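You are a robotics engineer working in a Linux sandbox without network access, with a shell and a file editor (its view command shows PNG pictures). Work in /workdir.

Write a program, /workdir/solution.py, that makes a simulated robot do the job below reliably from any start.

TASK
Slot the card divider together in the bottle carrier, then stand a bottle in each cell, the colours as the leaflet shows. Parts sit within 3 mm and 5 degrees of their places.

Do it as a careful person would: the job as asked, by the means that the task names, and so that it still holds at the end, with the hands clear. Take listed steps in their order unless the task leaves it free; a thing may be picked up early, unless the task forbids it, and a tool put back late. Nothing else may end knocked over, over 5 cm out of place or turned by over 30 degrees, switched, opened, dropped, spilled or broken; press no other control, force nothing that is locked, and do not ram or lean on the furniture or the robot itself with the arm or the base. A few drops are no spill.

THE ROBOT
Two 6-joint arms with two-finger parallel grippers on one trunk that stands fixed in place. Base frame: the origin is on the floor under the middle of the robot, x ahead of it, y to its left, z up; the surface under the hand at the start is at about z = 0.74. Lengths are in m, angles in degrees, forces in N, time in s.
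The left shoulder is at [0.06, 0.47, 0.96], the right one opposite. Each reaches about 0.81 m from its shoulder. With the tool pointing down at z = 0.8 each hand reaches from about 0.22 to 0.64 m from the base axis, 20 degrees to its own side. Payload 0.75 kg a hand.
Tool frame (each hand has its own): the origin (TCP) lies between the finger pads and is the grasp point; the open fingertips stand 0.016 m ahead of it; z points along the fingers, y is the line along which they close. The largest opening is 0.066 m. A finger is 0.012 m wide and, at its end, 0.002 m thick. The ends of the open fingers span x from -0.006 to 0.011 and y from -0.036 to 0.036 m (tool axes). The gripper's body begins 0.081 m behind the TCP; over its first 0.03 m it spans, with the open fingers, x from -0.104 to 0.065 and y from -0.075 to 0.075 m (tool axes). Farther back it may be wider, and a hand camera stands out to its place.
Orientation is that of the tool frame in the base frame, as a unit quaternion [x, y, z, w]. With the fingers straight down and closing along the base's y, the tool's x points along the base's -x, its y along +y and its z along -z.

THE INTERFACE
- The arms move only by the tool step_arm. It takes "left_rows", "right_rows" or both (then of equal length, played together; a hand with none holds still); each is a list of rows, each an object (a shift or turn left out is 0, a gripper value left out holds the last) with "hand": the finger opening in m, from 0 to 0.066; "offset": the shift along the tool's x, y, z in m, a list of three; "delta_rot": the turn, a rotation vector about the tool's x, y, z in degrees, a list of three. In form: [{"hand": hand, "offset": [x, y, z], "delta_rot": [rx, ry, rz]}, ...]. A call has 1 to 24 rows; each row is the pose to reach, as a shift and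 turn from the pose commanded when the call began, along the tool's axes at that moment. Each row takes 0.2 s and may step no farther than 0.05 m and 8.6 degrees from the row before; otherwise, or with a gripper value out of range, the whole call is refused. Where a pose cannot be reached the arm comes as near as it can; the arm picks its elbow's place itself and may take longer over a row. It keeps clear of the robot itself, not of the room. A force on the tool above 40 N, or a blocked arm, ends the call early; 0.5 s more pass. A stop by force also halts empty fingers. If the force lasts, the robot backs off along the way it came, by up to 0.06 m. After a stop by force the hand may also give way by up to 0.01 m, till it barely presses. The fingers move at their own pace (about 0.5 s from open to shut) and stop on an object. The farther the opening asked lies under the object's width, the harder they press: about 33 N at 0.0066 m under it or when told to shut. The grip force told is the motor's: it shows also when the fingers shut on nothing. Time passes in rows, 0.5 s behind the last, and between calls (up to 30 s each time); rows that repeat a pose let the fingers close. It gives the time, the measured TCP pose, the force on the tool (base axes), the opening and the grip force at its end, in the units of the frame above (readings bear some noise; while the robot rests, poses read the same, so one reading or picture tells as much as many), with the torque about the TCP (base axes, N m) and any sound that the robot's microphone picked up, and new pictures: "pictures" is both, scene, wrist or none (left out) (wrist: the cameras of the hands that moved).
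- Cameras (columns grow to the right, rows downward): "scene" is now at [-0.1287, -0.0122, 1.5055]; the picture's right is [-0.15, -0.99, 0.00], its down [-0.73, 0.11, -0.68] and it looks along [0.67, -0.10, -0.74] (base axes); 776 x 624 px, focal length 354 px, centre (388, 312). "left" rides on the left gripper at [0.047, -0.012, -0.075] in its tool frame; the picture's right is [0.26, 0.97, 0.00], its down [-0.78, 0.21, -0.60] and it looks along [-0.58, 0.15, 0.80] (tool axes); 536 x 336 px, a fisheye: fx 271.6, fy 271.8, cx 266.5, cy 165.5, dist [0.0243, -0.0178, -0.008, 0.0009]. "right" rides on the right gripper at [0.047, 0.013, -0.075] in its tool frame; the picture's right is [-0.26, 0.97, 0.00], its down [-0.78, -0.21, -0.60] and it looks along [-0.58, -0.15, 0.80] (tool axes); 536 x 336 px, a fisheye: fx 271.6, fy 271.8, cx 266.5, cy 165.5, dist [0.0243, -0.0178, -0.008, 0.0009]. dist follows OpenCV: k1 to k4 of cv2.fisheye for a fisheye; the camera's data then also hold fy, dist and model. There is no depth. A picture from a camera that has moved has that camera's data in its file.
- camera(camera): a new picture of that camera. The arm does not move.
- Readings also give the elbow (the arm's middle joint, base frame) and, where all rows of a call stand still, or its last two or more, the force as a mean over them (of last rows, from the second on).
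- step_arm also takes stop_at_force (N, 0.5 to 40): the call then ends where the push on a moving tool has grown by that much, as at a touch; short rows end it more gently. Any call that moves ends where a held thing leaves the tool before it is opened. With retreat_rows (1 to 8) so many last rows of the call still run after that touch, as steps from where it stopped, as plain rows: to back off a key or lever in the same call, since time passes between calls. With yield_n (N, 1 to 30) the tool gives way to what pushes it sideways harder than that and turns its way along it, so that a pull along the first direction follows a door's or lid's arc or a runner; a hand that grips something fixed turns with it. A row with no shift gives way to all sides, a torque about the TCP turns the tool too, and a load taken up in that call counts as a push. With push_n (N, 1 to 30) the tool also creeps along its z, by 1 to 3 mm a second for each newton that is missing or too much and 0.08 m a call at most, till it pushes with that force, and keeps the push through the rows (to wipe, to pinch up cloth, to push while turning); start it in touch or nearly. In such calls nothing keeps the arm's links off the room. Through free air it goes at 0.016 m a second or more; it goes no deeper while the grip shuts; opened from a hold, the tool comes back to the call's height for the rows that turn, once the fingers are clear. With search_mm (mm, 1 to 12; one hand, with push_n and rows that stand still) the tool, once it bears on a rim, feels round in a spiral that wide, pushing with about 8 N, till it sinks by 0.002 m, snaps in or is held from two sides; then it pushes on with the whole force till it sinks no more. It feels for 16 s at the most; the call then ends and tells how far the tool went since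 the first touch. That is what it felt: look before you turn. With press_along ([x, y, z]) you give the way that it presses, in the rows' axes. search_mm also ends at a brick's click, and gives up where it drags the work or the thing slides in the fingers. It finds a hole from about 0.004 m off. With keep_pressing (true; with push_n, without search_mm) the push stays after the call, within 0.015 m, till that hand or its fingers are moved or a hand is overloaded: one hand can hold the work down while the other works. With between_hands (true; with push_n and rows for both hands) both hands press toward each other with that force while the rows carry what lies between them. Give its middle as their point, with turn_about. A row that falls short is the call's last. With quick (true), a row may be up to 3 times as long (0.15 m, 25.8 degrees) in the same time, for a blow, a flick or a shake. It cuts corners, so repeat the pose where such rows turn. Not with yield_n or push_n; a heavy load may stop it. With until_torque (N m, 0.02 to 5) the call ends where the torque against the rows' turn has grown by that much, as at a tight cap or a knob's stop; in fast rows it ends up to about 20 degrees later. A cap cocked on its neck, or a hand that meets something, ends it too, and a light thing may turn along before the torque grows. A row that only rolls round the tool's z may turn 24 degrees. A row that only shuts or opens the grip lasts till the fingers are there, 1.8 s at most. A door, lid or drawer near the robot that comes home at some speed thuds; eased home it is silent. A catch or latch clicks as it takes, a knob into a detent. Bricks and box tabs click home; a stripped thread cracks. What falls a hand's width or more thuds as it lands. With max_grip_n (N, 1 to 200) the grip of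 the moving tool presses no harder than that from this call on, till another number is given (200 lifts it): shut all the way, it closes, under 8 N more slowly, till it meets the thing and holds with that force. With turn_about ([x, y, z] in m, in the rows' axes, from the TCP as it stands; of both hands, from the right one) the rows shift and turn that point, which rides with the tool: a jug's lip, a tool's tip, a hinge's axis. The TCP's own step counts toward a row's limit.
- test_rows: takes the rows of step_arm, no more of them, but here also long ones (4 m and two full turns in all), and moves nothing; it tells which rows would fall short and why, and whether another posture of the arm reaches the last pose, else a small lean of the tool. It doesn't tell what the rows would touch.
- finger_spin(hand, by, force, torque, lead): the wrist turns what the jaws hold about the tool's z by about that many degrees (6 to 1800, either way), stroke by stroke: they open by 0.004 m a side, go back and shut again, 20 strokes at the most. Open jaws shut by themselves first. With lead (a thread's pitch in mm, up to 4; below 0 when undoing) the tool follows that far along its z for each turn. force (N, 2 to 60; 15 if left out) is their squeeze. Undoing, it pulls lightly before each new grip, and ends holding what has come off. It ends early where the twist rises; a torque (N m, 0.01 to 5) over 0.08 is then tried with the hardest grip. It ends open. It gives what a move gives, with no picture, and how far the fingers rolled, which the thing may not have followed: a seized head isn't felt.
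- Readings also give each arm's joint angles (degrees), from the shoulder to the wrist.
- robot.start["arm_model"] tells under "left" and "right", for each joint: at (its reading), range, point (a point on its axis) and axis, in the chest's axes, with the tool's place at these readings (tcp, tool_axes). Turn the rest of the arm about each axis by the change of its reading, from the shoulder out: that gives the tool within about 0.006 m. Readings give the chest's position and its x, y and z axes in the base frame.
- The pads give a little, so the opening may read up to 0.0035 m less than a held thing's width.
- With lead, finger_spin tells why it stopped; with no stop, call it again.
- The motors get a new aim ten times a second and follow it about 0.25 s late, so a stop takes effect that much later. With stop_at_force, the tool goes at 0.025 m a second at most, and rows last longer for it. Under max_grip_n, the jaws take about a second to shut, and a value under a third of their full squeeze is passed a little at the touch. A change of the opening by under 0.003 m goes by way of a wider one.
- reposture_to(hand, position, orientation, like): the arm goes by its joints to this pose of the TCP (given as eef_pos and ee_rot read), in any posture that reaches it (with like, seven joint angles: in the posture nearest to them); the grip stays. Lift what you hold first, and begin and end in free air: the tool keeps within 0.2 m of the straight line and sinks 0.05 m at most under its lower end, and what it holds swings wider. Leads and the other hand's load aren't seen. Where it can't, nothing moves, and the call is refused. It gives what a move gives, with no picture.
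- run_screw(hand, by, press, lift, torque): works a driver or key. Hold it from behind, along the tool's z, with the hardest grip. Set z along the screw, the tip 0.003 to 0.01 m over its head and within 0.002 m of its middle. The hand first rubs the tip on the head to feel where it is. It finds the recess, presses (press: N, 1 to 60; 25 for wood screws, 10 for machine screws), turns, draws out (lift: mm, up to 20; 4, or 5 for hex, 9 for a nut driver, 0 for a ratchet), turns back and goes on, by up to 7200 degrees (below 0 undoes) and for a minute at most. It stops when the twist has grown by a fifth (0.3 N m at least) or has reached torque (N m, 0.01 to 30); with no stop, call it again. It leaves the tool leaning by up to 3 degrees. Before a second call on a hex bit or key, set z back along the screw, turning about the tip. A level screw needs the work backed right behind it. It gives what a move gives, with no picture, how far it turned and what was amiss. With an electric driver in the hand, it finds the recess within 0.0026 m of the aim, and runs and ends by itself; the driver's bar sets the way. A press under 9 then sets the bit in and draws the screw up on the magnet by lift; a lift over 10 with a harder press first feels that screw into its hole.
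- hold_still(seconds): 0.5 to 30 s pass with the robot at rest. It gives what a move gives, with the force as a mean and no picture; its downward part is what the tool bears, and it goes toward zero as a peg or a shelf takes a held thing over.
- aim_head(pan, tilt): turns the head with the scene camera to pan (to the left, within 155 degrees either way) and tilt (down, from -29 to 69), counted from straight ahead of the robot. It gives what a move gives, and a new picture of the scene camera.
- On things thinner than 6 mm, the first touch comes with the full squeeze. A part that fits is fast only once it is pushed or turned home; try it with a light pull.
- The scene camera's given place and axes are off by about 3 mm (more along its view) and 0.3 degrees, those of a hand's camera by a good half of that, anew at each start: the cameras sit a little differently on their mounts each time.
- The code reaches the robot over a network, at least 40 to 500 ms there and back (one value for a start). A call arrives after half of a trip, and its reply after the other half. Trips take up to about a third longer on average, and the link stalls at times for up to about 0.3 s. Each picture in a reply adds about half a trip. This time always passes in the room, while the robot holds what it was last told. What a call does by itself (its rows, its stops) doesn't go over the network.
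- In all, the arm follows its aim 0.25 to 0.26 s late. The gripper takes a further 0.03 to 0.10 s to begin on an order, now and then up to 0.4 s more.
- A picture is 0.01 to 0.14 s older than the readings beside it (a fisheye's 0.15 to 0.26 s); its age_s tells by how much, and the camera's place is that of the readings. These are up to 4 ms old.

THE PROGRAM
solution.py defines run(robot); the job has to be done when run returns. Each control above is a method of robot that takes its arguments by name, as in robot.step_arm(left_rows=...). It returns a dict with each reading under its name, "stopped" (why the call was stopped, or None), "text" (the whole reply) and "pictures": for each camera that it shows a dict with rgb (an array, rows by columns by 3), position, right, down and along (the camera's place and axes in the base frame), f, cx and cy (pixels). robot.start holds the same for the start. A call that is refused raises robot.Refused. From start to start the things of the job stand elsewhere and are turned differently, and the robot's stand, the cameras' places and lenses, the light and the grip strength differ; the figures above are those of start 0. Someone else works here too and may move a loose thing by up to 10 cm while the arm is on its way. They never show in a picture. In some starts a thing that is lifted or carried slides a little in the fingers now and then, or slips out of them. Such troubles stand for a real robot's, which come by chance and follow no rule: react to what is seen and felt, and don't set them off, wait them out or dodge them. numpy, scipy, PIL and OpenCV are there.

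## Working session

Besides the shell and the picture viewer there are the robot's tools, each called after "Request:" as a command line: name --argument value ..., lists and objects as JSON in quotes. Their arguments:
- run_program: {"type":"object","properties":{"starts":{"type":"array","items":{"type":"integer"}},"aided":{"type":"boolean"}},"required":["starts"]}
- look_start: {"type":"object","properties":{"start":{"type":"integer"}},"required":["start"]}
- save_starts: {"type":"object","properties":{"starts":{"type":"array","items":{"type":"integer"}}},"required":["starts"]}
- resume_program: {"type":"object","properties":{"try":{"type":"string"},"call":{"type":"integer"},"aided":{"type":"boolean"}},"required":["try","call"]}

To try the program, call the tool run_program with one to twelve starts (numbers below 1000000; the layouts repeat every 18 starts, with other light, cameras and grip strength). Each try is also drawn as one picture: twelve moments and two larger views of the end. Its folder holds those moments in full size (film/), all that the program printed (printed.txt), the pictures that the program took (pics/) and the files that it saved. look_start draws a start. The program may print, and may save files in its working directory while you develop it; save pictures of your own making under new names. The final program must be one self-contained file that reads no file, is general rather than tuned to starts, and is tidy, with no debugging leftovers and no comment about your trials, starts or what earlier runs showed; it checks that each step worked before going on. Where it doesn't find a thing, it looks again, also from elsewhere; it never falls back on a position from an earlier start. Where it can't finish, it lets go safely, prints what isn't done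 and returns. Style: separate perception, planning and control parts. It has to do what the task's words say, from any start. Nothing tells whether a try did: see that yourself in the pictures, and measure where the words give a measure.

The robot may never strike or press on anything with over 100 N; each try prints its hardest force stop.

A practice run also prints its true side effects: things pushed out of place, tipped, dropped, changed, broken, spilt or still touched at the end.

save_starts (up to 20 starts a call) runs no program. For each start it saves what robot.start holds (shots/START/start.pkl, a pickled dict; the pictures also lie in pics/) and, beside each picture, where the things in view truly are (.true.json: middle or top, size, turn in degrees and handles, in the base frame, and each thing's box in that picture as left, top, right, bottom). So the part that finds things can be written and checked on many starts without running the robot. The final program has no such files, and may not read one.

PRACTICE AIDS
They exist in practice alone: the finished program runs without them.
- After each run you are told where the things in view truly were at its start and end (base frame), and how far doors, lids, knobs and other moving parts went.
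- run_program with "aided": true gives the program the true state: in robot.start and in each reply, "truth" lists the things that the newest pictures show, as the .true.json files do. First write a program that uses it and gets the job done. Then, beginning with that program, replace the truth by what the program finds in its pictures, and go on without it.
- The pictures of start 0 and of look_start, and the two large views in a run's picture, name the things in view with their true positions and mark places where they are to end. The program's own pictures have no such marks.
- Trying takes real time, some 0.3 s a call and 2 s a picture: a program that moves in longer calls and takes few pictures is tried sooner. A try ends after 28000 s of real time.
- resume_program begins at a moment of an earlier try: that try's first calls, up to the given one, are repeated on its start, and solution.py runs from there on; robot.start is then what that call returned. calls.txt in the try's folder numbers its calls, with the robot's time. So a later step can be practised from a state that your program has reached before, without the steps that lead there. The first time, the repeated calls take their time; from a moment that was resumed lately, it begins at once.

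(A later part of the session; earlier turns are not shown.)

```bash
cd /workdir && wc -l src/*.py && cat src/a_geometry.py src/b_shapes.py
```

```text
  238 src/a_geometry.py
   65 src/b_shapes.py
  398 src/c_fit.py
  294 src/d_survey.py
  389 src/e_plan.py
  142 src/f_arm.py
  302 src/g_skills.py
  161 src/h_job.py
 1989 total
"""Slot the card divider into the bottle carrier and fill its cells as the leaflet shows.

Parts: geometry (frames, sizes, the arms' kinematics), perception (contour fits, the survey of the table, the leaflet),
planning (clearance, grasps, paths) and control (arm motion, skills, the job).
Lengths are in metres, angles in radians; a pose is a 4 x 4 matrix, a twist is [shift, rotation vector].
"""
import itertools
from collections import Counter
from dataclasses import dataclass, replace

import cv2
import numpy as np
from scipy.ndimage import map_coordinates, maximum_filter
from scipy.spatial import KDTree
from scipy.spatial.transform import Rotation, Slerp

# ======================================================================================================================
# Geometry
# ======================================================================================================================

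MM = 0.001
DEG = np.pi / 180
X, Y, Z = np.eye(3)
SIDES = ("left", "right")

TABLE = 0.74
# A thing's frame is at the middle of its foot, x along its length, z up.
SIZE = {
    "carrier": np.array([0.205, 0.105, 0.055]),
    "mat": np.array([0.2596, 0.1596, 0.002]),
    "long": np.array([0.196, 0.003, 0.082]),
    "short": np.array([0.096, 0.003, 0.082]),
    "stand": np.array([0.040, 0.028, 0.018]),
    "bottle": np.array([0.042, 0.042, 0.138]),
    "leaflet": np.array([0.420, 0.002, 0.297]),
}
STRIPS = ("long", "short")
WALL = 0.004
FLOOR = 0.004
PITCH = 0.05
PLACE_TOLERANCE, LEAN_TOLERANCE = 3 * MM, 4 * DEG
STRIP_HEIGHT = SIZE["long"][2]
BOTTLE_RADIUS, BOTTLE_HEIGHT, CAP_RADIUS = 0.021, 0.138, 0.010
BOTTLE_WEIGHT = 1.1
BOTTLE_PROFILE = [(0.019, 0.0), (0.021, 0.002), (0.021, 0.088), (0.0165, 0.099), (0.008, 0.107)]


def unit(v):
    return v / (np.linalg.norm(v, axis=-1, keepdims=True) + 1e-12)


def rot(axis, angle):
    """Rotation matrix (or a stack of them) about a unit axis."""
    k = np.cross(np.eye(3), axis)
    angle = np.asarray(angle, float)[..., None, None]
    return np.eye(3) + np.sin(angle) * k + (1 - np.cos(angle)) * (k @ k)


def pose(position=(0, 0, 0), rotation=np.eye(3)):
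    position = np.asarray(position, float)
    T = np.zeros(np.broadcast_shapes(position.shape[:-1], rotation.shape[:-2]) + (4, 4))
    T[..., :3, :3], T[..., :3, 3], T[..., 3, 3] = rotation, position, 1
    return T


def on_table(x, y, yaw=0.0, height=0.0):
    return pose([x, y, TABLE + height], rot(Z, yaw))


def inverse(T):
    return np.linalg.inv(T)


def carry(T, points):
    """Points given in the frame T, in the frame that T is given in."""
    return np.asarray(points, float) @ T[:3, :3].T + T[:3, 3]


def shifted(T, shift):
    return pose(shift) @ T


def twisted(T, twist, pivot):
    """The pose turned about the pivot and shifted."""
    R = Rotation.from_rotvec(twist[3:]).as_matrix()
    return pose(pivot - R @ pivot + twist[:3], R) @ T


def twist_between(A, B, pivot):
    """The twist about the pivot that takes pose A to pose B."""
    D = B @ inverse(A)
    return np.r_[carry(D, pivot) - pivot, Rotation.from_matrix(D[:3, :3]).as_rotvec()]


def repivot(old, new):
    """Matrix that turns a twist about one pivot into the same motion about another."""
    M = np.eye(6)
    M[:3, 3:] = np.cross(np.asarray(new) - old, np.eye(3))
    return M


def line(A, B, steps):
    """Poses from A (left out) straight to B."""
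    twist = twist_between(A, B, A[:3, 3])
    return np.array([twisted(A, twist * (k + 1) / steps, A[:3, 3]) for k in range(steps)])


def heading(v):
    return np.arctan2(v[..., 1], v[..., 0])


def lean(T):
    return np.arccos(np.clip(T[2, 2], -1, 1))


def flat_distance(A, B):
    return np.linalg.norm(A[:2, 3] - B[:2, 3])


def tool_rotation(azimuth, tilt, roll=np.pi):
    """Fingers tilted from straight down toward the azimuth; at a roll of pi the hand's camera is on top."""
    return rot(Z, azimuth) @ rot(Y, np.pi - np.asarray(tilt)) @ rot(Z, roll)


HALF_TURN = pose(rotation=rot(Z, np.pi))


class Chain:
    """Kinematics of one arm, both as its motors read and as it truly stands.

    `errors` holds six joint offsets, six sags per N m of gravity torque, a shift of the whole arm, and the twist of
    the hand's camera on its mount. `slack` is what these left unexplained in the last picture.
    """

    UPPER_ARM = np.array([0.05955, 0.0, 0.3])
    FOREARM = 0.3
    HAND = 0.1997
    ERROR_SPREAD = np.r_[np.array([2, 1.5, 2, 3.5, 3, 4, 0.01, 0.1, 0.3, 0.3, 0.3, 0.3]) * DEG,
                         [8 * MM] * 3, [1.3 * MM] * 3, [0.2 * DEG] * 3]

    def __init__(self, side, start):
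        model = start["arm_model"][side]
        limits = np.delete(model["range"], 2, axis=0) * DEG
        self.side = side
        self.signs = np.array([-1, 1, 1, -1, 1, -1]) if model["axis"][0][2] < 0 else np.ones(6)
        self.low, self.high = limits.T
        self.shoulder = np.array(model["point"][1]) + np.round(start["chest position"], 3)
        self.errors = np.zeros(len(self.ERROR_SPREAD))
        self.slack = np.eye(4)

    def links(self, q):
        """Elbow, wrist and the rotations of the six links."""
        rotations = [rot(Z, q[..., 0])]
        for k, axis in enumerate((Y, Y, Z, Y, Z), 1):
            rotations.append(rotations[-1] @ rot(axis, q[..., k]))
        elbow = self.shoulder + rotations[1] @ self.UPPER_ARM
        return elbow, elbow + rotations[2][..., 2] * self.FOREARM, rotations

    def read_pose(self, q):
        _, wrist, rotations = self.links(q)
        return pose(wrist + rotations[5][..., 2] * self.HAND, rotations[5])

    def gravity(self, q, burden=0.0):
        """Torque about each joint of the arm's weight and of a weight in the fingers."""
        elbow, wrist, R = self.links(q)
        weights = [(1, 7.8, self.shoulder + R[1] @ [0.02, 0, 0.21]), (2, 2.9, elbow + R[2] @ [0, 0, 0.105]),
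                   (3, 3.9, elbow + R[2] @ [0, 0, 0.25]), (4, 1.1, wrist + R[4] @ [0, 0, 0.047]),
                   (5, 5.9, wrist + R[5] @ [-0.024, 0, 0.11]), (5, burden, wrist + R[5] @ [0, 0, self.HAND])]
        origins = [self.shoulder, self.shoulder, elbow, wrist, wrist, wrist]
        axes = [R[k][..., column] for k, column in enumerate((2, 1, 1, 2, 1, 2))]
        torque = np.zeros(q.shape)
        for joint, (link, weight, centre) in itertools.product(range(1, 6), weights):
            if link >= joint:
                arm, axis = centre - origins[joint], axes[joint]
                torque[..., joint] += weight * (arm[..., 0] * axis[..., 1] - arm[..., 1] * axis[..., 0])
        return torque

    def true_joints(self, q, errors=None):
        errors = self.errors if errors is None else errors
        return q + errors[..., :6] + errors[..., 6:12] * self.gravity(q)

    def modelled_pose(self, q, errors):
        return shifted(self.read_pose(self.true_joints(q, errors)), errors[..., 12:15])

    def true_pose(self, q):
        return self.modelled_pose(q, self.errors) @ self.slack

    def wrist_offset(self, T):
        """From the shoulder to the wrist for a true tool pose."""
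        return T[..., :3, 3] - T[..., :3, 2] * self.HAND - self.errors[12:15] - self.shoulder

    def solve(self, T):
        """Joint readings at which the tool truly has the pose T (elbow up); NaN beyond reach."""
        T = T @ inverse(self.slack)
        wrist = self.wrist_offset(T)
        span, upper = np.linalg.norm(wrist, axis=-1), np.linalg.norm(self.UPPER_ARM)
        crank = np.arctan2(self.UPPER_ARM[0], self.UPPER_ARM[2])
        with np.errstate(invalid="ignore"):
            elbow = np.arccos((span ** 2 - upper ** 2 - self.FOREARM ** 2) / (2 * upper * self.FOREARM)) + crank
            rise = np.arccos((span ** 2 + upper ** 2 - self.FOREARM ** 2) / (2 * upper * span))
        shoulder = np.arccos(wrist[..., 2] / span) - rise - crank
        M = np.swapaxes(rot(Z, heading(wrist)) @ rot(Y, shoulder + elbow), -1, -2) @ T[..., :3, :3]
        true = np.stack([heading(wrist), shoulder, elbow, np.arctan2(M[..., 1, 2], M[..., 0, 2]),
                         np.arccos(np.clip(M[..., 2, 2], -1, 1)), np.arctan2(M[..., 2, 1], -M[..., 2, 0])], -1)
        q = true - self.errors[:6]
        return q - self.errors[6:12] * self.gravity(q)

    def divide(self, stops, shift, turn):
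        """Joint angles from the first stop (left out) through the others, no step moving the tool by more."""
        path = []
        for a, b in zip(stops, stops[1:]):
            steps, excess = 0, np.inf
            while excess > 1:
                steps = max(steps + 1, int(steps * min(excess, 100)))
                q = np.linspace(a, b, steps + 1)
                T = self.read_pose(q)
                D = inverse(T[:-1]) @ T[1:]
                excess = max(np.linalg.norm(D[:, :3, 3], axis=1).max() / shift, np.abs(b - a).max() / steps / 2 / turn,
                             Rotation.from_matrix(D[:, :3, :3]).magnitude().max() / turn)
            path.extend(q[1:])

    def jacobian(self, q):
        """Twist of the tool about its TCP for each joint."""
        elbow, wrist, R = self.links(q)
        tcp = wrist + R[5][:, 2] * self.HAND
        axes = np.array([R[k][:, column] for k, column in enumerate((2, 1, 1, 2, 1, 2))])
        origins = np.array([self.shoulder, self.shoulder, elbow, wrist, wrist, wrist])
        return np.c_[np.cross(axes, tcp - origins), axes].T

    def joints_from(self, reply):
        """Joint angles that best agree with both the rounded joint readings and the read tool pose."""
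        q = np.delete(reply[self.side + "_joint angles"], 2) * DEG * self.signs
        read = pose(reply[self.side + "_eef_pos"], Rotation.from_quat(reply[self.side + "_ee_rot"]).as_matrix())
        weight = 1 / np.r_[[0.2 * MM] * 3, [0.05 * DEG] * 3]
        rows = np.r_[self.jacobian(q) * weight[:, None], np.eye(6) / (0.035 * DEG)]
        gap = twist_between(self.read_pose(q), read, read[:3, 3]) * weight
        return q + np.linalg.lstsq(rows, np.r_[gap, np.zeros(6)], rcond=None)[0]


@dataclass(eq=False)
class Thing:
    kind: str
    pose: np.ndarray
    colour: str = ""

    @property
    def name(self):
        return f"{self.colour} {self.kind}{' strip' * (self.kind in STRIPS)}".strip()

    @property
    def top(self):
        return carry(self.pose, Z * SIZE[self.kind][2])

    def solids(self):
        """Blocks that make up the thing: (pose of the middle, half sizes, rounding of the upright edges)."""
        x, y, z = SIZE[self.kind] / 2
        if self.kind == "carrier":
            blocks = [([s * (x - WALL / 2), 0, z], [WALL / 2, y, z], 0) for s in (-1, 1)]
            blocks += [([0, s * (y - WALL / 2), z], [x, WALL / 2, z], 0) for s in (-1, 1)]
        elif self.kind == "bottle":
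            blocks = [([0, 0, 0.05], [x, y, 0.05], x), ([0, 0, z], [CAP_RADIUS, CAP_RADIUS, z], CAP_RADIUS)]
        else:
            blocks = [([0, 0, z], [x, y, z], 0)]
        return [(self.pose @ pose(middle), np.array(half), rounding) for middle, half, rounding in blocks]


def mirrored(rows, axis):
    """The rows together with their mirror images."""
    rows = np.array(rows, float)
    return np.r_[rows, rows * np.where(np.arange(rows.shape[1]) == axis, -1, 1)]


# Balls (x, y, z, radius) in the tool frame that cover one shut finger and the rest of the hand.
FINGER_BALLS = mirrored([[3, 1, 12, 3.5], [5, 3, 3, 5], [8, 6, -8, 7], [11, 9, -20, 9], [14, 12, -34, 12],
                         [17, 15, -52, 16], [17, 20, -72, 18]], 0) * MM
HAND_BALLS = np.r_[mirrored(mirrored([[14, 20, -93, 22], [14, 57, -93, 22]], 0), 1),
                   [[-85, 0, -113, 30], [-45, 0, -105, 22], [52, 0, -88, 22], [0, 0, -130, 36], [0, 0, -165, 36]]] * MM


def hand_balls(opening):
    return np.r_[mirrored(FINGER_BALLS + [0, opening / 2, 0, 0], 1), HAND_BALLS]


def load_balls(kind, in_hand):
    """Balls that cover a thing which has the given pose in the tool frame."""
    if kind == "bottle":
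        centres, radius = np.outer([0.018, 0.04, 0.062, 0.084], Z), BOTTLE_RADIUS + 2 * MM
    else:
        length, radius = SIZE[kind][0], 0.012
        along = np.linspace(0.008 - length / 2, length / 2 - 0.008, round(length / 0.02))
        centres = [[x, 0, z] for x in along for z in (0.008, 0.04, 0.074)]
    return np.c_[carry(in_hand, centres), np.full(len(centres), radius)]


def arm_balls(chain, q, tool_balls):
    """Centres (for one posture or many) and radii of the tool's balls and of those along the arm's links."""
    elbow, wrist, R = chain.links(chain.true_joints(q))
    tcp = wrist + R[5][..., 2] * chain.HAND
    tool = tcp[..., None, :] + tool_balls[:, :3] @ np.swapaxes(R[5], -1, -2)
    share = np.linspace(0, 1, 7)[:-1, None]
    links = [a[..., None, :] + share * (b - a)[..., None, :] for a, b in ((wrist, elbow), (elbow, chain.shoulder))]
    return np.concatenate([tool, *links], -2) + chain.errors[12:15], np.r_[tool_balls[:, 3], np.full(12, 0.042)]
```

```bash
cd /workdir && cat src/c_fit.py
```

```text
# ======================================================================================================================
# Perception: pictures and outlines
# ======================================================================================================================

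COLOURS = ("clear", "green", "amber", "blue")
# Colour weights under which the inside of an outline reads higher than its outside.
TINTS = {"bright": (0.25, 0.25, 0.25), "dark": (-0.25, -0.25, -0.25), "brown": (0.8, 0.0, -0.8),
         "green": (-0.6, 1.0, -0.4), "amber": (0.9, -0.5, -0.4), "blue": (-0.5, -0.4, 0.9),
         "green cap": (-2.0, 1.8, 0.2), "amber cap": (1.8, -3.0, 1.2), "blue cap": (-0.7, -0.9, 1.6)}
# Clear glass has no tint, but the thick foot of a bottle shows as a dark line.
CHANNELS = [*TINTS, "dark line"]
CONTRAST = 0.07
EDGE_NOISE = 1.5
LEAST_SUPPORT = 0.5
WORK_AREA = np.array([[0.16, -0.72], [0.84, 0.6]])
# The leaflet leans back, and its view of the filled carrier from above is at its lower right.
LEAFLET_LEAN, PLAN_MIDDLE, PLAN_PITCH = 30 * DEG, np.array([0.128, 0, 0.065]), 0.033
# Two convex pieces that cover one shut finger, in the tool frame.
FINGER_HULLS = [np.array(corners) * MM for corners in (
    [[-4, 1, 18], [6, 0, 18], [-18, 4, -42], [18, 4, -50], [-22, 30, -46], [22, 26, -46]],
    [[-19, 4, -38], [-22, 7, -78], [-20, 36, -50], [27, 10, -48], [23, 28, -50], [27, 6, -58], [31, 26, -58],
     [30, 7, -82], [14, 28, -76]])]


def frame_of(picture):
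    u, _, v = np.linalg.svd(np.c_[picture["right"], picture["down"], picture["along"]])
    return pose(picture["position"], u @ v)


class Lens:
    """Projection of one camera; a hand's camera also knows its mount, and so what the fingers hide."""

    def __init__(self, picture, mount=None):
        self.shape = picture["rgb"].shape[:2]
        self.focal = np.array([picture["f"], picture.get("fy", picture["f"])])
        self.centre = np.array([picture["cx"], picture["cy"]])
        self.fisheye = picture.get("dist")
        self.mount = mount
        self.masks = {}

    def project(self, points):
        """Pixels of points given in the camera's frame."""
        radius = np.linalg.norm(points[..., :2], axis=-1, keepdims=True) + 1e-12
        angle = np.minimum(np.arctan2(radius, points[..., 2:]), 1.4)
        if self.fisheye is None:
            out = np.tan(angle)
        else:
            out = angle * np.polyval(np.r_[self.fisheye[::-1], 1], angle ** 2)
        return self.centre + self.focal * points[..., :2] * out / radius

    def mask(self, opening):
        """The pixels that show the room."""
        key = round(opening / MM)
        if key not in self.masks:
            mask = np.ones(self.shape, np.uint8)
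            if self.mount is not None:
                pixels = np.moveaxis(np.indices(self.shape)[::-1], 0, -1)
                mask[np.linalg.norm((pixels - self.centre) / self.focal, axis=-1) > 1.03] = 0
                for corners, side in itertools.product(FINGER_HULLS, (-1, 1)):
                    corners = carry(inverse(self.mount), (corners + Y * opening / 2) * [1, side, 1])
                    points = np.linspace(corners[:, None], corners[None], 8).reshape(-1, 3)
                    cv2.fillConvexPoly(mask, cv2.convexHull(self.project(points).astype(np.int32)), 0)
            self.masks[key] = cv2.erode(mask, np.ones((9, 9)), borderValue=0).astype(bool)
        return self.masks[key]

    def shows(self, pixels, opening):
        return at_pixels(self.mask(opening), pixels)


def at_pixels(image, pixels):
    """Values of the nearest pixels; the picture's border stands for all that lies beyond it."""
    columns = np.clip(pixels[..., 0] + 0.5, 0, image.shape[1] - 1).astype(np.intp)
    return image[np.clip(pixels[..., 1] + 0.5, 0, image.shape[0] - 1).astype(np.intp), columns]


def hidden(eye, points, things, balls=None):
    """Which points are hidden from the eye by the things or the balls."""
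    rays = points - eye
    blocked = np.zeros(len(points), bool)
    for T, half, _ in (solid for thing in things for solid in thing.solids()):
        origin, way = (eye - T[:3, 3]) @ T[:3, :3], rays @ T[:3, :3] + 1e-12
        near, far = ((s * np.sign(way) * half - origin) / way for s in (-1, 1))
        blocked |= (near.max(1) < np.minimum(far.min(1), 0.99)) & (far.min(1) > 0)
    if balls is not None:
        centres, length = balls[0] - eye, np.linalg.norm(rays, axis=1, keepdims=True)
        along = unit(rays) @ centres.T
        miss = (centres ** 2).sum(1) - along ** 2
        blocked |= ((along > 0) & (along < length) & (miss < balls[1] ** 2)).any(1)
    return blocked


class View:
    """A picture with its camera's pose, the balls of the arms in it, and colours relative to the table's."""

    def __init__(self, rgb, lens, camera_pose, things, balls, opening=0.0):
        self.lens, self.pose, self.balls, self.opening = lens, camera_pose, balls, opening
        spots = np.mgrid[0.2:0.8:0.01, -0.6:0.6:0.01, TABLE:TABLE + 1].reshape(3, -1).T
        pixels = self.project(spots[self.sees(spots, things)])
        table = np.median(at_pixels(rgb, pixels) if len(pixels) else rgb.reshape(-1, 3), axis=0)
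        self.colours = cv2.GaussianBlur((rgb / np.maximum(table, 10)).astype(np.float32), (0, 0), 0.6)
        lines = cv2.morphologyEx(np.log(self.colours.mean(2) + 0.12), cv2.MORPH_BLACKHAT,
                                 cv2.getStructuringElement(cv2.MORPH_ELLIPSE, (7, 7)))
        self.channels = np.array([*(self.colours @ np.float32(tint) for tint in TINTS.values()), 0.7 * lines])

    @property
    def eye(self):
        return self.pose[:3, 3]

    def project(self, points):
        return self.lens.project((points - self.eye) @ self.pose[:3, :3])

    def sees(self, points, others):
        seen = self.lens.shows(self.project(points), self.opening)
        seen[seen] = ~hidden(self.eye, points[seen], others, self.balls)
        return seen


def rectangle(x, y, z):
    return np.array([[x, y, z], [-x, y, z], [-x, -y, z], [x, -y, z]])


def ring(radius, z):
    return rot(Z, np.arange(48) * np.pi / 24) @ [radius, 0, z]


BOTTLE_BODY = np.concatenate([ring(radius, height) for radius, height in BOTTLE_PROFILE])


def patches(thing):
    """Convex patches of the thing, the top one first: corners in its own frame, tint, height up to which it counts."""
    x, y, z = SIZE[thing.kind] * [0.5, 0.5, 1]
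    block = np.r_[rectangle(x, y, z), rectangle(x, y, 0)]
    if thing.kind == "mat":
        return [(block, "dark", np.inf)]
    if thing.kind == "leaflet":
        return [(block, "bright", np.inf), (PLAN_MIDDLE + rectangle(0.068, 0.035, 0)[:, [0, 2, 1]], "dark", np.inf)]
    if thing.kind == "carrier":
        return [(rectangle(x, y, z), "bright", np.inf), (rectangle(x - WALL, y - WALL, z), "dark", np.inf)]
    if thing.colour == "clear":
        return [(ring(CAP_RADIUS, z), "bright", np.inf), (BOTTLE_BODY, "dark line", 5 * MM)]
    if thing.kind == "bottle":
        return [(ring(CAP_RADIUS, z), thing.colour + " cap", np.inf), (BOTTLE_BODY, thing.colour, BOTTLE_PROFILE[-2][1])]
    return [(rectangle(x, y, z), "bright", np.inf), (block, "brown", z - MM)]


def contour(corners, eye, spacing):
    """Points and tangents along the outline of the corners as the eye sees it, clockwise and an angle apart."""
    ahead = unit(unit(corners - eye).mean(0))
    right = unit(np.cross(ahead, X if abs(ahead[0]) < 0.8 else Y))
    local = (corners - eye) @ np.c_[right, np.cross(ahead, right), ahead]
    flat = local[:, :2] / np.maximum(local[:, 2:], 1e-3)
    loop = corners[cv2.convexHull(np.float32(flat * 1000), returnPoints=False).ravel()]
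    sides = np.roll(loop, -1, 0) - loop
    ends = np.cumsum(np.linalg.norm(unit(loop + sides - eye) - unit(loop - eye), axis=1))
    count = max(int(ends[-1] / spacing), 10)
    place = np.interp((np.arange(count) + 0.5) / count * ends[-1], np.r_[0, ends], np.arange(len(loop) + 1))
    side = np.minimum(place.astype(int), len(loop) - 1)
    return loop[side] + sides[side] * (place - side)[:, None], unit(sides[side])


class Outline:
    """The visible edge points of a thing in a view, and how they move with a twist of the thing about the pivot."""

    SPACING = 4.0

    def __init__(self, view, thing, others, pivot):
        self.view, self.thing = view, thing
        eye = carry(inverse(thing.pose), view.eye)
        parts = []
        for patch, (corners, tint, ceiling) in enumerate(patches(thing)):
            points, tangents = contour(corners, eye, self.SPACING / view.lens.focal[0])
            labels = np.tile([patch, CHANNELS.index(tint)], (len(points), 1))
            part = np.c_[carry(thing.pose, points), tangents @ thing.pose[:3, :3].T, labels]
            parts.append(part[points[:, 2] < ceiling])
        # From above, clear glass shows no outline of its own.
        table = np.concatenate(parts[:1] if thing.colour == "clear" and unit(eye)[2] > 0.9 else parts)
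        table = table[view.sees(table[:, :3], [other for other in others if other is not thing])]
        points, tangents = table[:, :3], table[:, 3:6]
        self.patch, self.tint = table[:, 6:].T.astype(int)
        self.pixels = view.project(points)
        slope = np.stack([view.project(points + 1e-5 * axis) - self.pixels for axis in (X, Y, Z)], -1) / 1e-5
        self.normals = unit(np.einsum("nij,nj->ni", slope, tangents))[:, ::-1] * [1, -1]
        self.motion = np.concatenate([slope, np.cross((points - pivot)[:, None], slope)], -1)

    def edges(self, reach):
        """For each point the offset along its normal to the best edge within reach, and that edge's strength."""
        steps = np.arange(-2 * reach - 3, 2 * reach + 4) / 2
        pixels = self.pixels[:, None] + steps[:, None] * self.normals[:, None]
        where = [np.broadcast_to(self.tint[:, None], pixels.shape[:2]), pixels[..., 1], pixels[..., 0]]
        profile = map_coordinates(self.view.channels, where, order=1, mode="nearest")
        drop = (profile[:, :-4] - profile[:, 4:]) / CONTRAST
        before, here, after, steps = drop[:, :-2], drop[:, 1:-1], drop[:, 2:], steps[3:-3]
        strength = np.where((here >= before) & (here > after), np.maximum(here, 0), 0)
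        best = (np.arange(len(drop)), (np.tanh(strength / 2) / (1 + (steps / reach) ** 2)).argmax(1))
        between = (before - after)[best] / np.minimum((before - 2 * here + after)[best], -1e-6) / 4
        return steps[best[1]] + np.clip(between, -0.5, 0.5), np.clip(1.5 * strength[best] - 0.5, 0, 1)

    def match(self, twists, stride):
        """How much of the outline lies on edges after each of the twists, roughly."""
        image, part = self.view.channels, slice(None, None, stride)
        pixels = np.float32(self.pixels[part]) + np.tensordot(np.float32(twists), np.float32(self.motion[part]), (1, 2))
        levels = []
        for side in (-2, 2):
            spot = (pixels + np.float32(side * self.normals[part] + 0.5)).astype(np.int32)
            levels.append(image[self.tint[part], spot[..., 1].clip(0, image.shape[1] - 1),
                                spot[..., 0].clip(0, image.shape[2] - 1)])
        return np.tanh((levels[0] - levels[1]) / (3 * CONTRAST)).sum(1)

    def hits(self):
        """For each point, whether it lies on an edge."""
        offsets, strength = self.edges(2)
        return (np.abs(offsets) < 1.3) * strength


def coarse_search(outlines, motions):
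    """The values of unit normal unknowns that best lay the outlines on edges; motions map them to twists."""
    slopes = np.concatenate([outline.motion @ motion for outline, motion in zip(outlines, motions)])
    _, travel, axes = np.linalg.svd(slopes.reshape(-1, slopes.shape[-1]) / np.sqrt(len(slopes)), full_matrices=False)
    stride, random = len(slopes) // 140 + 1, np.random.default_rng(0)

    def merit(values):
        flat = values.reshape(-1, len(travel))
        match = sum(outline.match(flat @ motion.T, stride) for outline, motion in zip(outlines, motions))
        return (match - 0.5 * (flat ** 2).sum(1)).reshape(values.shape[:-1])

    count = int(np.clip(30 * np.prod(np.maximum(travel / 1.5, 1)), 200, 40000))
    values = 1.2 * random.normal(size=(count, len(travel)))
    values = values[np.argsort(-merit(values))[:8 + count // 800]]
    for pixels in (3, 3, 2, 2, 1, 1, 0.5):
        steps = random.normal(size=(len(values), 40, len(travel))) / np.sqrt(4 + 2 * (travel / pixels) ** 2) @ axes
        steps[:, 0] = 0
        merits = merit(values[:, None] + steps)
        values = values + steps[np.arange(len(values)), merits.argmax(1)]
    return values[merits.max(1).argmax()]


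@dataclass(eq=False)
class Play:
    """How some things or views may be off together: the columns of spread are twists about the pivot, one sigma each.

    A fit leaves here what the pictures told about them, as an information matrix over those columns.
    """
    members: list
    spread: np.ndarray
    pivot: np.ndarray
    information: np.ndarray = None


def play_in(frame, members, shift, turn):
    """Play along and about the axes of a frame."""
    sigma = np.r_[shift, turn]
    return Play(members, (np.kron(np.eye(2), frame[:3, :3]) * sigma)[:, sigma > 0], frame[:3, 3])


def sliding(thing, shift, turn=0.0, riders=()):
    """Play of a thing on the table."""
    return play_in(pose(thing.pose[:3, 3]), [thing, *riders], [shift, shift, 0], [0, 0, turn])


def fit(views, things, plays, others=()):
    """Move things and views within their play till the things' outlines lie on the pictures' edges."""
    pivot, hiders = things[0].top, list({*things, *others})
    ends = np.cumsum([play.spread.shape[1] for play in plays])
    columns = [slice(end - play.spread.shape[1], end) for play, end in zip(plays, ends)]
    motion = {node: np.zeros((6, ends[-1])) for node in [*views, *hiders, *(m for p in plays for m in p.members)]}
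    for play, span in zip(plays, columns):
        for member in play.members:
            motion[member][:, span] = repivot(play.pivot, pivot) @ play.spread
    pairs = [(view, thing, motion[thing] - motion[view]) for view in views for thing in things]
    pairs = [pair for pair in pairs if pair[2].any()]
    values = np.zeros(ends[-1])

    def advance(step):
        values[:] += step
        for play, span in zip(plays, columns):
            for member in play.members:
                member.pose = twisted(member.pose, play.spread @ step[span], play.pivot)

    for span in columns:
        own = [(Outline(view, thing, hiders, pivot), relative[:, span]) for view, thing, relative in pairs
               if relative[:, span].any() and not relative[:, span.stop:].any()]
        if sum(len(outline.pixels) for outline, _ in own) >= 10:
            advance(np.eye(len(values))[:, span] @ coarse_search(*zip(*own)))
    for reach in (5, 3, 2, 2):
        outlines = [Outline(view, thing, hiders, pivot) for view, thing, _ in pairs]
        rows = np.concatenate([np.einsum("ni,nij->nj", outline.normals, outline.motion) @ pair[2]
                               for outline, pair in zip(outlines, pairs)])
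        offsets, strength = np.concatenate([outline.edges(reach) for outline in outlines], axis=1)
        step = np.zeros(len(values))
        for _ in range(5):
            weights = strength / (1 + ((offsets - rows @ step) / (0.4 * reach)) ** 2) / EDGE_NOISE ** 2
            normal = rows.T @ (rows * weights[:, None]) + np.eye(len(values))
            step = np.linalg.solve(normal, rows.T @ (weights * offsets) - values)
        advance(step)
    for play, span in zip(plays, columns):
        play.information = inverse(inverse(normal)[span, span]) - np.eye(span.stop - span.start)


def support(views, thing, others=(), patch=None):
    """The share of the thing's visible outline that lies on edges; little that is visible counts against it."""
    outlines = [Outline(view, thing, others, thing.top) for view in views]
    hits = np.concatenate([outline.hits()[(outline.patch == patch) | (patch is None)] for outline in outlines])
    return hits.sum() / (len(hits) + 2)


def is_there(views, thing, others):
    """Whether the views show the thing where its pose says; of a bottle, the cap or the glass will do."""
    return any(support(views, thing, others, patch) > LEAST_SUPPORT
               for patch in ((0, 1) if thing.kind == "bottle" else (None,)))


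def locate(views, things, plays, others, sought):
    """Fit, if need be once more with wider play. Whether the sought things were found; if not, nothing is moved."""
    before = {member: member.pose for play in plays for member in play.members}
    for widening in (1, 3):
        for play in plays:
            play.spread = play.spread * widening
        fit(views, things, plays, others)
        if all(is_there(views, thing, others) for thing in sought):
            return True
        for member, T in before.items():
            member.pose = T
    return False


def find_swivel(views, bottle, tool, others):
    """If the glass of a held bottle is in sight but not where it is thought to be, try how far it has swung."""
    def glass_hits(thing):
        outlines = [Outline(view, thing, others, thing.top) for view in views]
        return np.concatenate([outline.hits()[outline.patch == 1] for outline in outlines])

    hits = glass_hits(bottle)
    if len(hits) < 6 or hits.mean() > 0.6:
        return
    best, start = 1.15 * hits.sum() + 2, replace(bottle)
    for angle in np.arange(-24, 25, 3) * DEG:
        swung = replace(start, pose=twisted(start.pose, np.r_[0, 0, 0, angle * tool[:3, 1]], start.top))
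        fit(views, [swung], [play_in(tool, [swung], np.array([2, 1, 2]) * MM, np.array([0.7, 1.2, 0.7]) * DEG)], others)
        hits = glass_hits(swung)
        merit = hits.sum() - abs(angle) / (8 * DEG)
        if merit > best and hits.mean() > LEAST_SUPPORT:
            best, bottle.pose = merit, swung.pose


class Calibration:
    """Learns an arm's errors from pictures in which its camera's pose was found."""

    SCATTER = np.diag(np.r_[[0.8 * MM] * 3, [0.15 * DEG] * 3] ** 2)

    def __init__(self, chain, q, picture):
        self.chain = chain
        self.given_mount = inverse(chain.read_pose(q)) @ frame_of(picture)
        self.lens = Lens(picture, self.given_mount)
        self.covariance = np.diag(chain.ERROR_SPREAD ** 2)
        self.sightings = []

    def mount(self, errors):
        return self.given_mount @ pose(errors[..., 15:18], Rotation.from_rotvec(errors[..., 18:21]).as_matrix())

    def camera_pose(self, q, errors):
        return self.chain.modelled_pose(q, errors) @ self.mount(errors)

    def slopes(self, q, pivot):
        """The camera's pose, and its twist about the pivot for each error."""
        errors = self.chain.errors
        T = self.camera_pose(q, errors)
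        D = self.camera_pose(q, errors + 1e-6 * np.eye(len(errors))) @ inverse(T) - np.eye(4)
        return T, np.c_[D[:, :3] @ np.r_[pivot, 1], D[:, 2, 1], D[:, 0, 2], D[:, 1, 0]].T / 1e-6

    def play(self, q, members):
        pivot = self.chain.true_pose(q)[:3, 3]
        slopes = self.slopes(q, pivot)[1]
        return Play(members, np.linalg.cholesky(slopes @ self.covariance @ slopes.T + self.SCATTER), pivot)

    def learn(self, q, expected, seen, play):
        """Add a sighting and estimate the errors anew from all of them."""
        unspread = inverse(play.spread)
        values = unspread @ twist_between(expected, seen, play.pivot)
        information = unspread.T @ play.information @ unspread
        damping = inverse(np.eye(6) + information @ self.SCATTER)
        self.sightings.append((q, seen, play.pivot, damping @ information, damping @ unspread.T @ values))
        for _ in range(2):
            normal = np.diag(self.chain.ERROR_SPREAD ** -2.0)
            pull = -normal @ self.chain.errors
            for joints, camera, pivot, weight, held_back in self.sightings:
                T, slopes = self.slopes(joints, pivot)
                normal += slopes.T @ weight @ slopes
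                pull += slopes.T @ (weight @ twist_between(T, camera, pivot) + held_back)
            self.covariance = inverse(normal)
            self.chain.errors += self.covariance @ pull
        self.lens.mount, self.lens.masks = self.mount(self.chain.errors), {}

    def pin(self, q, seen):
        """Make the arm's pose agree with where its camera was seen to be."""
        self.chain.slack = inverse(self.chain.modelled_pose(q, self.chain.errors)) @ seen @ inverse(
            self.mount(self.chain.errors))
```

```bash
cd /workdir && cat src/d_survey.py
```

```text
# ======================================================================================================================
# Perception: finding the things and reading the leaflet
# ======================================================================================================================

GRID = 0.002
LEAST_LIKENESS = {"bottle": 0.5, "long": 0.62, "short": 0.62}


def colour_votes(views, points, others):
    """How many sightings of the points show each of the bottles' colours."""
    seen = np.concatenate([np.zeros((0, 3))] + [at_pixels(view.colours, view.project(points[view.sees(points, others)]))
                                                for view in views])
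    tinge = seen @ np.transpose([TINTS[colour] for colour in COLOURS[1:]]) / (seen.mean(1, keepdims=True) + 0.05)
    return np.bincount(np.c_[np.full(len(seen), 0.25), tinge].argmax(1), minlength=len(COLOURS))


def cap_colour(views, bottle, others):
    votes = colour_votes(views, carry(bottle.pose, ring(CAP_RADIUS / 2, BOTTLE_HEIGHT)),
                         [other for other in others if other is not bottle])
    return COLOURS[votes.argmax()] if votes.any() else None


class Level:
    """The edges of several views laid on one level plane, in which the tops of standing things are matched."""

    def __init__(self, views, height, others):
        axes = [np.arange(low, high, GRID) for low, high in WORK_AREA.T]
        self.spots = np.stack(np.broadcast_arrays(axes[0][:, None], axes[1], height), -1)
        self.layers = []
        for view in views:
            sparse = self.spots[1::3, 1::3]
            seen = view.sees(sparse.reshape(-1, 3), others).reshape(sparse.shape[:2])
            seen = cv2.resize(np.float32(seen), self.spots.shape[1::-1])
            self.layers.append((view, np.float32(view.project(self.spots)), seen))

    def matches(self, model, turns, count):
        """Copies of the model where its top fits best, tried at so many turns within a half turn."""
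        corners, tint, _ = patches(model)[0]
        slopes, cover = 0, 0
        for view, pixels, seen in self.layers:
            slope = np.array(np.gradient(cv2.remap(view.channels[CHANNELS.index(tint)], pixels, None, cv2.INTER_LINEAR)))
            slopes, cover = slopes + seen * slope / (np.hypot(*slope) + CONTRAST), cover + seen
        points, tangents = contour(corners, 10 * Z, 0.05 * GRID)
        if model.kind == "carrier":
            inner = contour(patches(model)[1][0], 10 * Z, 0.05 * GRID)
            points, tangents = np.r_[points, inner[0]], np.r_[tangents, -inner[1]]
        yaws, scores = np.arange(turns) * np.pi / turns, []
        for turn in rot(Z, yaws):
            cells, inward = np.rint(points @ turn.T / GRID).astype(int)[:, :2], np.cross(tangents, Z) @ turn.T
            half = np.abs(cells).max(0)
            kernels = np.zeros((*(2 * half + 1), 3), np.float32)
            np.add.at(kernels, tuple((cells + half).T), (inward + Z) / len(points))
            along_x, along_y, seen = (cv2.filter2D(image, -1, kernels[..., k], borderType=cv2.BORDER_CONSTANT)
                                      for k, image in enumerate((*slopes, cover)))
            scores.append((along_x + along_y) / (seen + 0.5))
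        best = np.max(scores, axis=0)
        peaks = np.argwhere(best == maximum_filter(best, 15))
        return [replace(model, pose=on_table(*self.spots[i, j, :2], yaws[np.argmax([s[i, j] for s in scores])],
                                             model.pose[2, 3] - TABLE))
                for i, j in peaks[np.argsort(-best[tuple(peaks.T)])[:count]]]


def nearest_views(views, spots, others, count=4):
    """The views that show one of the spots, as far as they are among the nearest."""
    spots = np.atleast_2d(spots)
    showing = [view for view in views if view.sees(spots, others).any()]
    return sorted(showing, key=lambda view: np.linalg.norm(view.eye - spots.mean(0)))[:count]


def likeness(views, thing, others):
    """How well the views agree that the thing is where its pose says, from 0 to 1."""
    if thing.kind == "bottle" and cap_colour(views, thing, others) != thing.colour:
        return 0.0
    if thing.colour == "clear":
        return support(views, thing, others)
    return (support(views, thing, others, 0) + support(views, thing, others, 1)) / 2


def refined(views, thing, others):
    """A copy of the thing, fitted to the views where it stands."""
    twin = replace(thing)
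    fit(views, [twin], [sliding(twin, 3 * MM, 2 * DEG * (twin.kind != "bottle"))], others)
    return twin


def confirm(views, scene, candidates, others):
    """The candidates that both the hands' views and the scene view bear out, fitted, the best founded first."""
    rated = []
    for thing in candidates:
        ridge = thing.top + np.outer([-0.4, 0, 0.4], thing.pose[:3, 0]) * SIZE[thing.kind][0] * (thing.kind in STRIPS)
        near = nearest_views(views, ridge, others)
        if not near:
            continue
        thing = refined(near, thing, others)
        rating = likeness(near, thing, others)
        if scene.sees(ridge, others).any():
            rating = (rating + likeness([scene], refined([scene], thing, others), others)) / 2
        else:
            rating *= 0.8 * (len(near) > 1)
        rated.append(((rating - LEAST_LIKENESS[thing.kind]) * SIZE[thing.kind][0], thing))
    return [thing for merit, thing in sorted(rated, key=lambda pair: -pair[0]) if merit > 0]


def apart(candidates, distance):
    """The candidates without those that stand within the distance of an earlier one."""
    kept = []
    for thing in candidates:
        if all(flat_distance(thing.pose, other.pose) > distance for other in kept):
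            kept.append(thing)
    return kept


def find_carrier(views):
    """The carrier, its x axis toward the robot's right, or None."""
    model = Thing("carrier", on_table(0, 0, height=SIZE["mat"][2]))
    carrier = max((refined(views, guess, []) for guess in Level(views, model.top[2], []).matches(model, 60, 4)),
                  key=lambda guess: likeness(views, guess, []))
    if carrier.pose[1, 0] > 0:
        carrier.pose = carrier.pose @ HALF_TURN
    return carrier if likeness(views, carrier, []) > LEAST_SUPPORT else None


def find_mat(views, carrier):
    mat = Thing("mat", shifted(carrier.pose, -Z * SIZE["mat"][2]))
    fit(views, [mat], [sliding(mat, 0.015, 4 * DEG)], [carrier])
    return mat if support(views, mat, [carrier]) > 0.5 else None


def has_room(thing, others):
    """Whether the thing could be where its pose says without reaching into one of the others."""
    balls = load_balls(thing.kind, thing.pose)
    solid = [other for other in others if other.kind not in ("mat", "stand")]
    return Room(solid, level=0).clearance(np.r_[balls[:, :3], [thing.top]], np.r_[balls[:, 3], 0.01] - 8 * MM) > 0


def find_standing(views, scene, wanted, others):
    """The parts that stand on the table; of strips no more than `wanted` counts of each kind."""
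    level = Level(views, TABLE + STRIP_HEIGHT, others)
    strips = [strip for kind, turns in (("long", 60), ("short", 36)) if wanted[kind]
              for strip in level.matches(Thing(kind, on_table(0, 0)), turns, 7 + 3 * wanted[kind])]
    found = []
    for strip in confirm(views, scene, [strip for strip in strips if has_room(strip, others)], others):
        if has_room(strip, found) and [other.kind for other in found].count(strip.kind) < wanted[strip.kind]:
            found.append(strip)
    level = Level(views, TABLE + BOTTLE_HEIGHT, others + found)
    for colour in reversed(COLOURS):
        bottles = level.matches(Thing("bottle", on_table(0, 0), colour), 1, 10)
        bottles = [bottle for bottle in bottles if has_room(bottle, others + found) and not overlaps(bottle, others)]
        found += apart(confirm(views, scene, bottles, others + found), 0.04)
    return found


def overlaps(thing, others):
    """Whether the middle of the thing lies in or right beside the ground plan of another."""
    middle = carry(thing.pose, Z * SIZE[thing.kind][2] / 2)
    return any((np.abs(carry(inverse(other.pose), middle)[:2]) < SIZE[other.kind][:2] / 2 + 0.01).all()
               for other in others if other.kind not in ("mat", "stand"))


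def find_leaflet(views):
    guesses = [Thing("leaflet", on_table(x, y, -np.pi / 2, 0.008) @ pose(rotation=rot(X, -LEAFLET_LEAN)))
               for x in (0.62, 0.72, 0.82) for y in (-0.24, -0.08, 0.08, 0.24)]
    for shift, turn, kept in ((0.045, 8 * DEG, 3), (0.01, 3 * DEG, 1)):
        for leaflet in guesses:
            fit(views, [leaflet], [sliding(leaflet, shift, turn)])
        guesses = sorted(guesses, key=lambda leaflet: -likeness(views, leaflet, []))[:kept]
    return guesses[0] if likeness(views, guesses[0], []) > 0.5 else None


def read_leaflet(views, leaflet, others):
    """The colours of the cells, the front row first and each from the left; None unless all are plain to see."""
    views, colours = nearest_views(views, carry(leaflet.pose, PLAN_MIDDLE), others), []
    if not views or not locate(views, [leaflet], [sliding(leaflet, 5 * MM, DEG)], others, [leaflet]):
        return None
    for row, column in itertools.product((-0.5, 0.5), (-1.5, -0.5, 0.5, 1.5)):
        disc = PLAN_MIDDLE + (X * column + Z * row) * PLAN_PITCH + ring(0.27 * PLAN_PITCH, 0)[:, [0, 2, 1]]
        votes = colour_votes(views, carry(leaflet.pose, disc), others)
        if votes.max() < max(40, 0.7 * votes.sum()):
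            return None
        colours.append(COLOURS[votes.argmax()])
    return colours


def looks_bare(view, spot, others):
    """Whether the view shows nothing but the table round the spot."""
    points = carry(spot, np.r_[ring(0.015, 0)[::3], ring(0.03, 0)[::2], ring(0.045, 0)])
    seen = at_pixels(view.colours, view.project(points[view.sees(points, others)]))
    return len(seen) > 0.6 * len(points) and np.abs(seen - 1).max() < 0.3


@dataclass(eq=False)
class Place:
    """Where a part belongs, in the carrier's frame, and the part that sits there."""
    name: str
    kind: str
    offset: np.ndarray
    colour: str = ""
    part: Thing = None

    def takes(self, thing):
        return (thing.kind, thing.colour) == (self.kind, self.colour)


class Table:
    """What is known of the things on the table. The places are listed in the order of work."""

    def __init__(self):
        self.carrier = self.mat = self.leaflet = None
        self.stands, self.loose = [], []
        self.cells = [Place(f"{row} cell {column + 1}", "bottle", pose([(column - 1.5) * PITCH, y * PITCH, FLOOR]))
                      for row, y in (("front", -0.5), ("back", 0.5)) for column in range(4)]
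        self.places = [Place("long grooves", "long", pose(FLOOR * Z))]
        self.places += [Place(f"{name} slot", "short", pose([x * PITCH, 0, FLOOR], rot(Z, np.pi / 2)))
                        for name, x in (("middle", 0), ("right", 1), ("left", -1))]
        self.places += [self.cells[k] for k in (1, 2, 0, 3, 5, 6, 4, 7)]

    @property
    def seated(self):
        return [place.part for place in self.places if place.part]

    @property
    def open_places(self):
        return [place for place in self.places if not place.part]

    def things(self, *without):
        known = [self.carrier, self.mat, self.leaflet, *self.stands, *self.seated, *self.loose]
        return [thing for thing in known if thing and thing not in without]

    def in_carrier(self, offset):
        return self.carrier.pose @ offset

    def carrier_play(self, shift=2 * MM, turn=0.7 * DEG):
        return sliding(self.carrier, shift, turn, self.seated)

    @property
    def landmarks(self):
        return [thing for thing in (self.carrier, self.mat) if thing]

    def misfit(self, part, place):
        """How far the part's middle is from where it belongs."""
        middle = Z * SIZE[part.kind][2] / 2
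        return np.linalg.norm(carry(part.pose, middle) - carry(self.in_carrier(place.offset), middle))

    def sits_right(self, part, place, tolerance=PLACE_TOLERANCE):
        return self.misfit(part, place) <= tolerance and lean(part.pose) <= LEAN_TOLERANCE

    def find_fixtures(self, views):
        """Find the carrier, or follow it with what is in it, and the leaflet. Whether both were seen."""
        self.leaflet = self.leaflet or find_leaflet(views)
        if self.carrier:
            seen = locate(views, [self.carrier, *self.seated], [self.carrier_play(0.015, 4 * DEG)], self.things(),
                          [self.carrier])
        else:
            seen = self.carrier = find_carrier(views)
            self.mat = self.carrier and find_mat(views, self.carrier)
        return bool(seen and self.leaflet)

    def take_stock(self, views, scene):
        """Replace what is known of the loose parts by what the views show, and read the leaflet if that is due."""
        self.loose = []
        parts = self.parts_in_open_places(views, scene)
        wanted = Counter(place.kind for place in self.open_places) - Counter(part.kind for part in parts)
        parts += find_standing(views, scene, wanted, self.things() + parts)
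        if not self.cells[0].colour:
            colours = read_leaflet(views, self.leaflet, self.things(self.leaflet) + parts)
            for cell, colour in zip(self.cells, colours or []):
                cell.colour = colour
        for part in parts:
            places = [place for place in self.open_places if place.takes(part) and self.sits_right(part, place)]
            if places:
                places[0].part = part
            elif any(place.takes(part) for place in self.lacking()):
                self.loose.append(part)
        self.stands = apart(self.stands + [Thing("stand", part.pose) for part in self.loose
                                           if part.kind in STRIPS and not overlaps(part, [self.carrier])], 0.02)

    def parts_in_open_places(self, views, scene):
        """The parts that stand in the carrier without being known to."""
        first, candidates = self.open_places[0], []
        for place in self.open_places if first.kind == "bottle" else [first]:
            part = Thing(place.kind, self.in_carrier(place.offset))
            if part.kind == "bottle":
                part.colour = cap_colour(nearest_views(views, part.top, self.things()), part, self.things()) or "clear"
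            candidates.append(part)
        return confirm(views, scene, candidates, self.things())

    def lacking(self):
        """The open places for which no loose part is known."""
        places = self.open_places
        for part in self.loose:
            places = [place for place in places if place is not next((p for p in places if p.takes(part)), None)]
        return places
```

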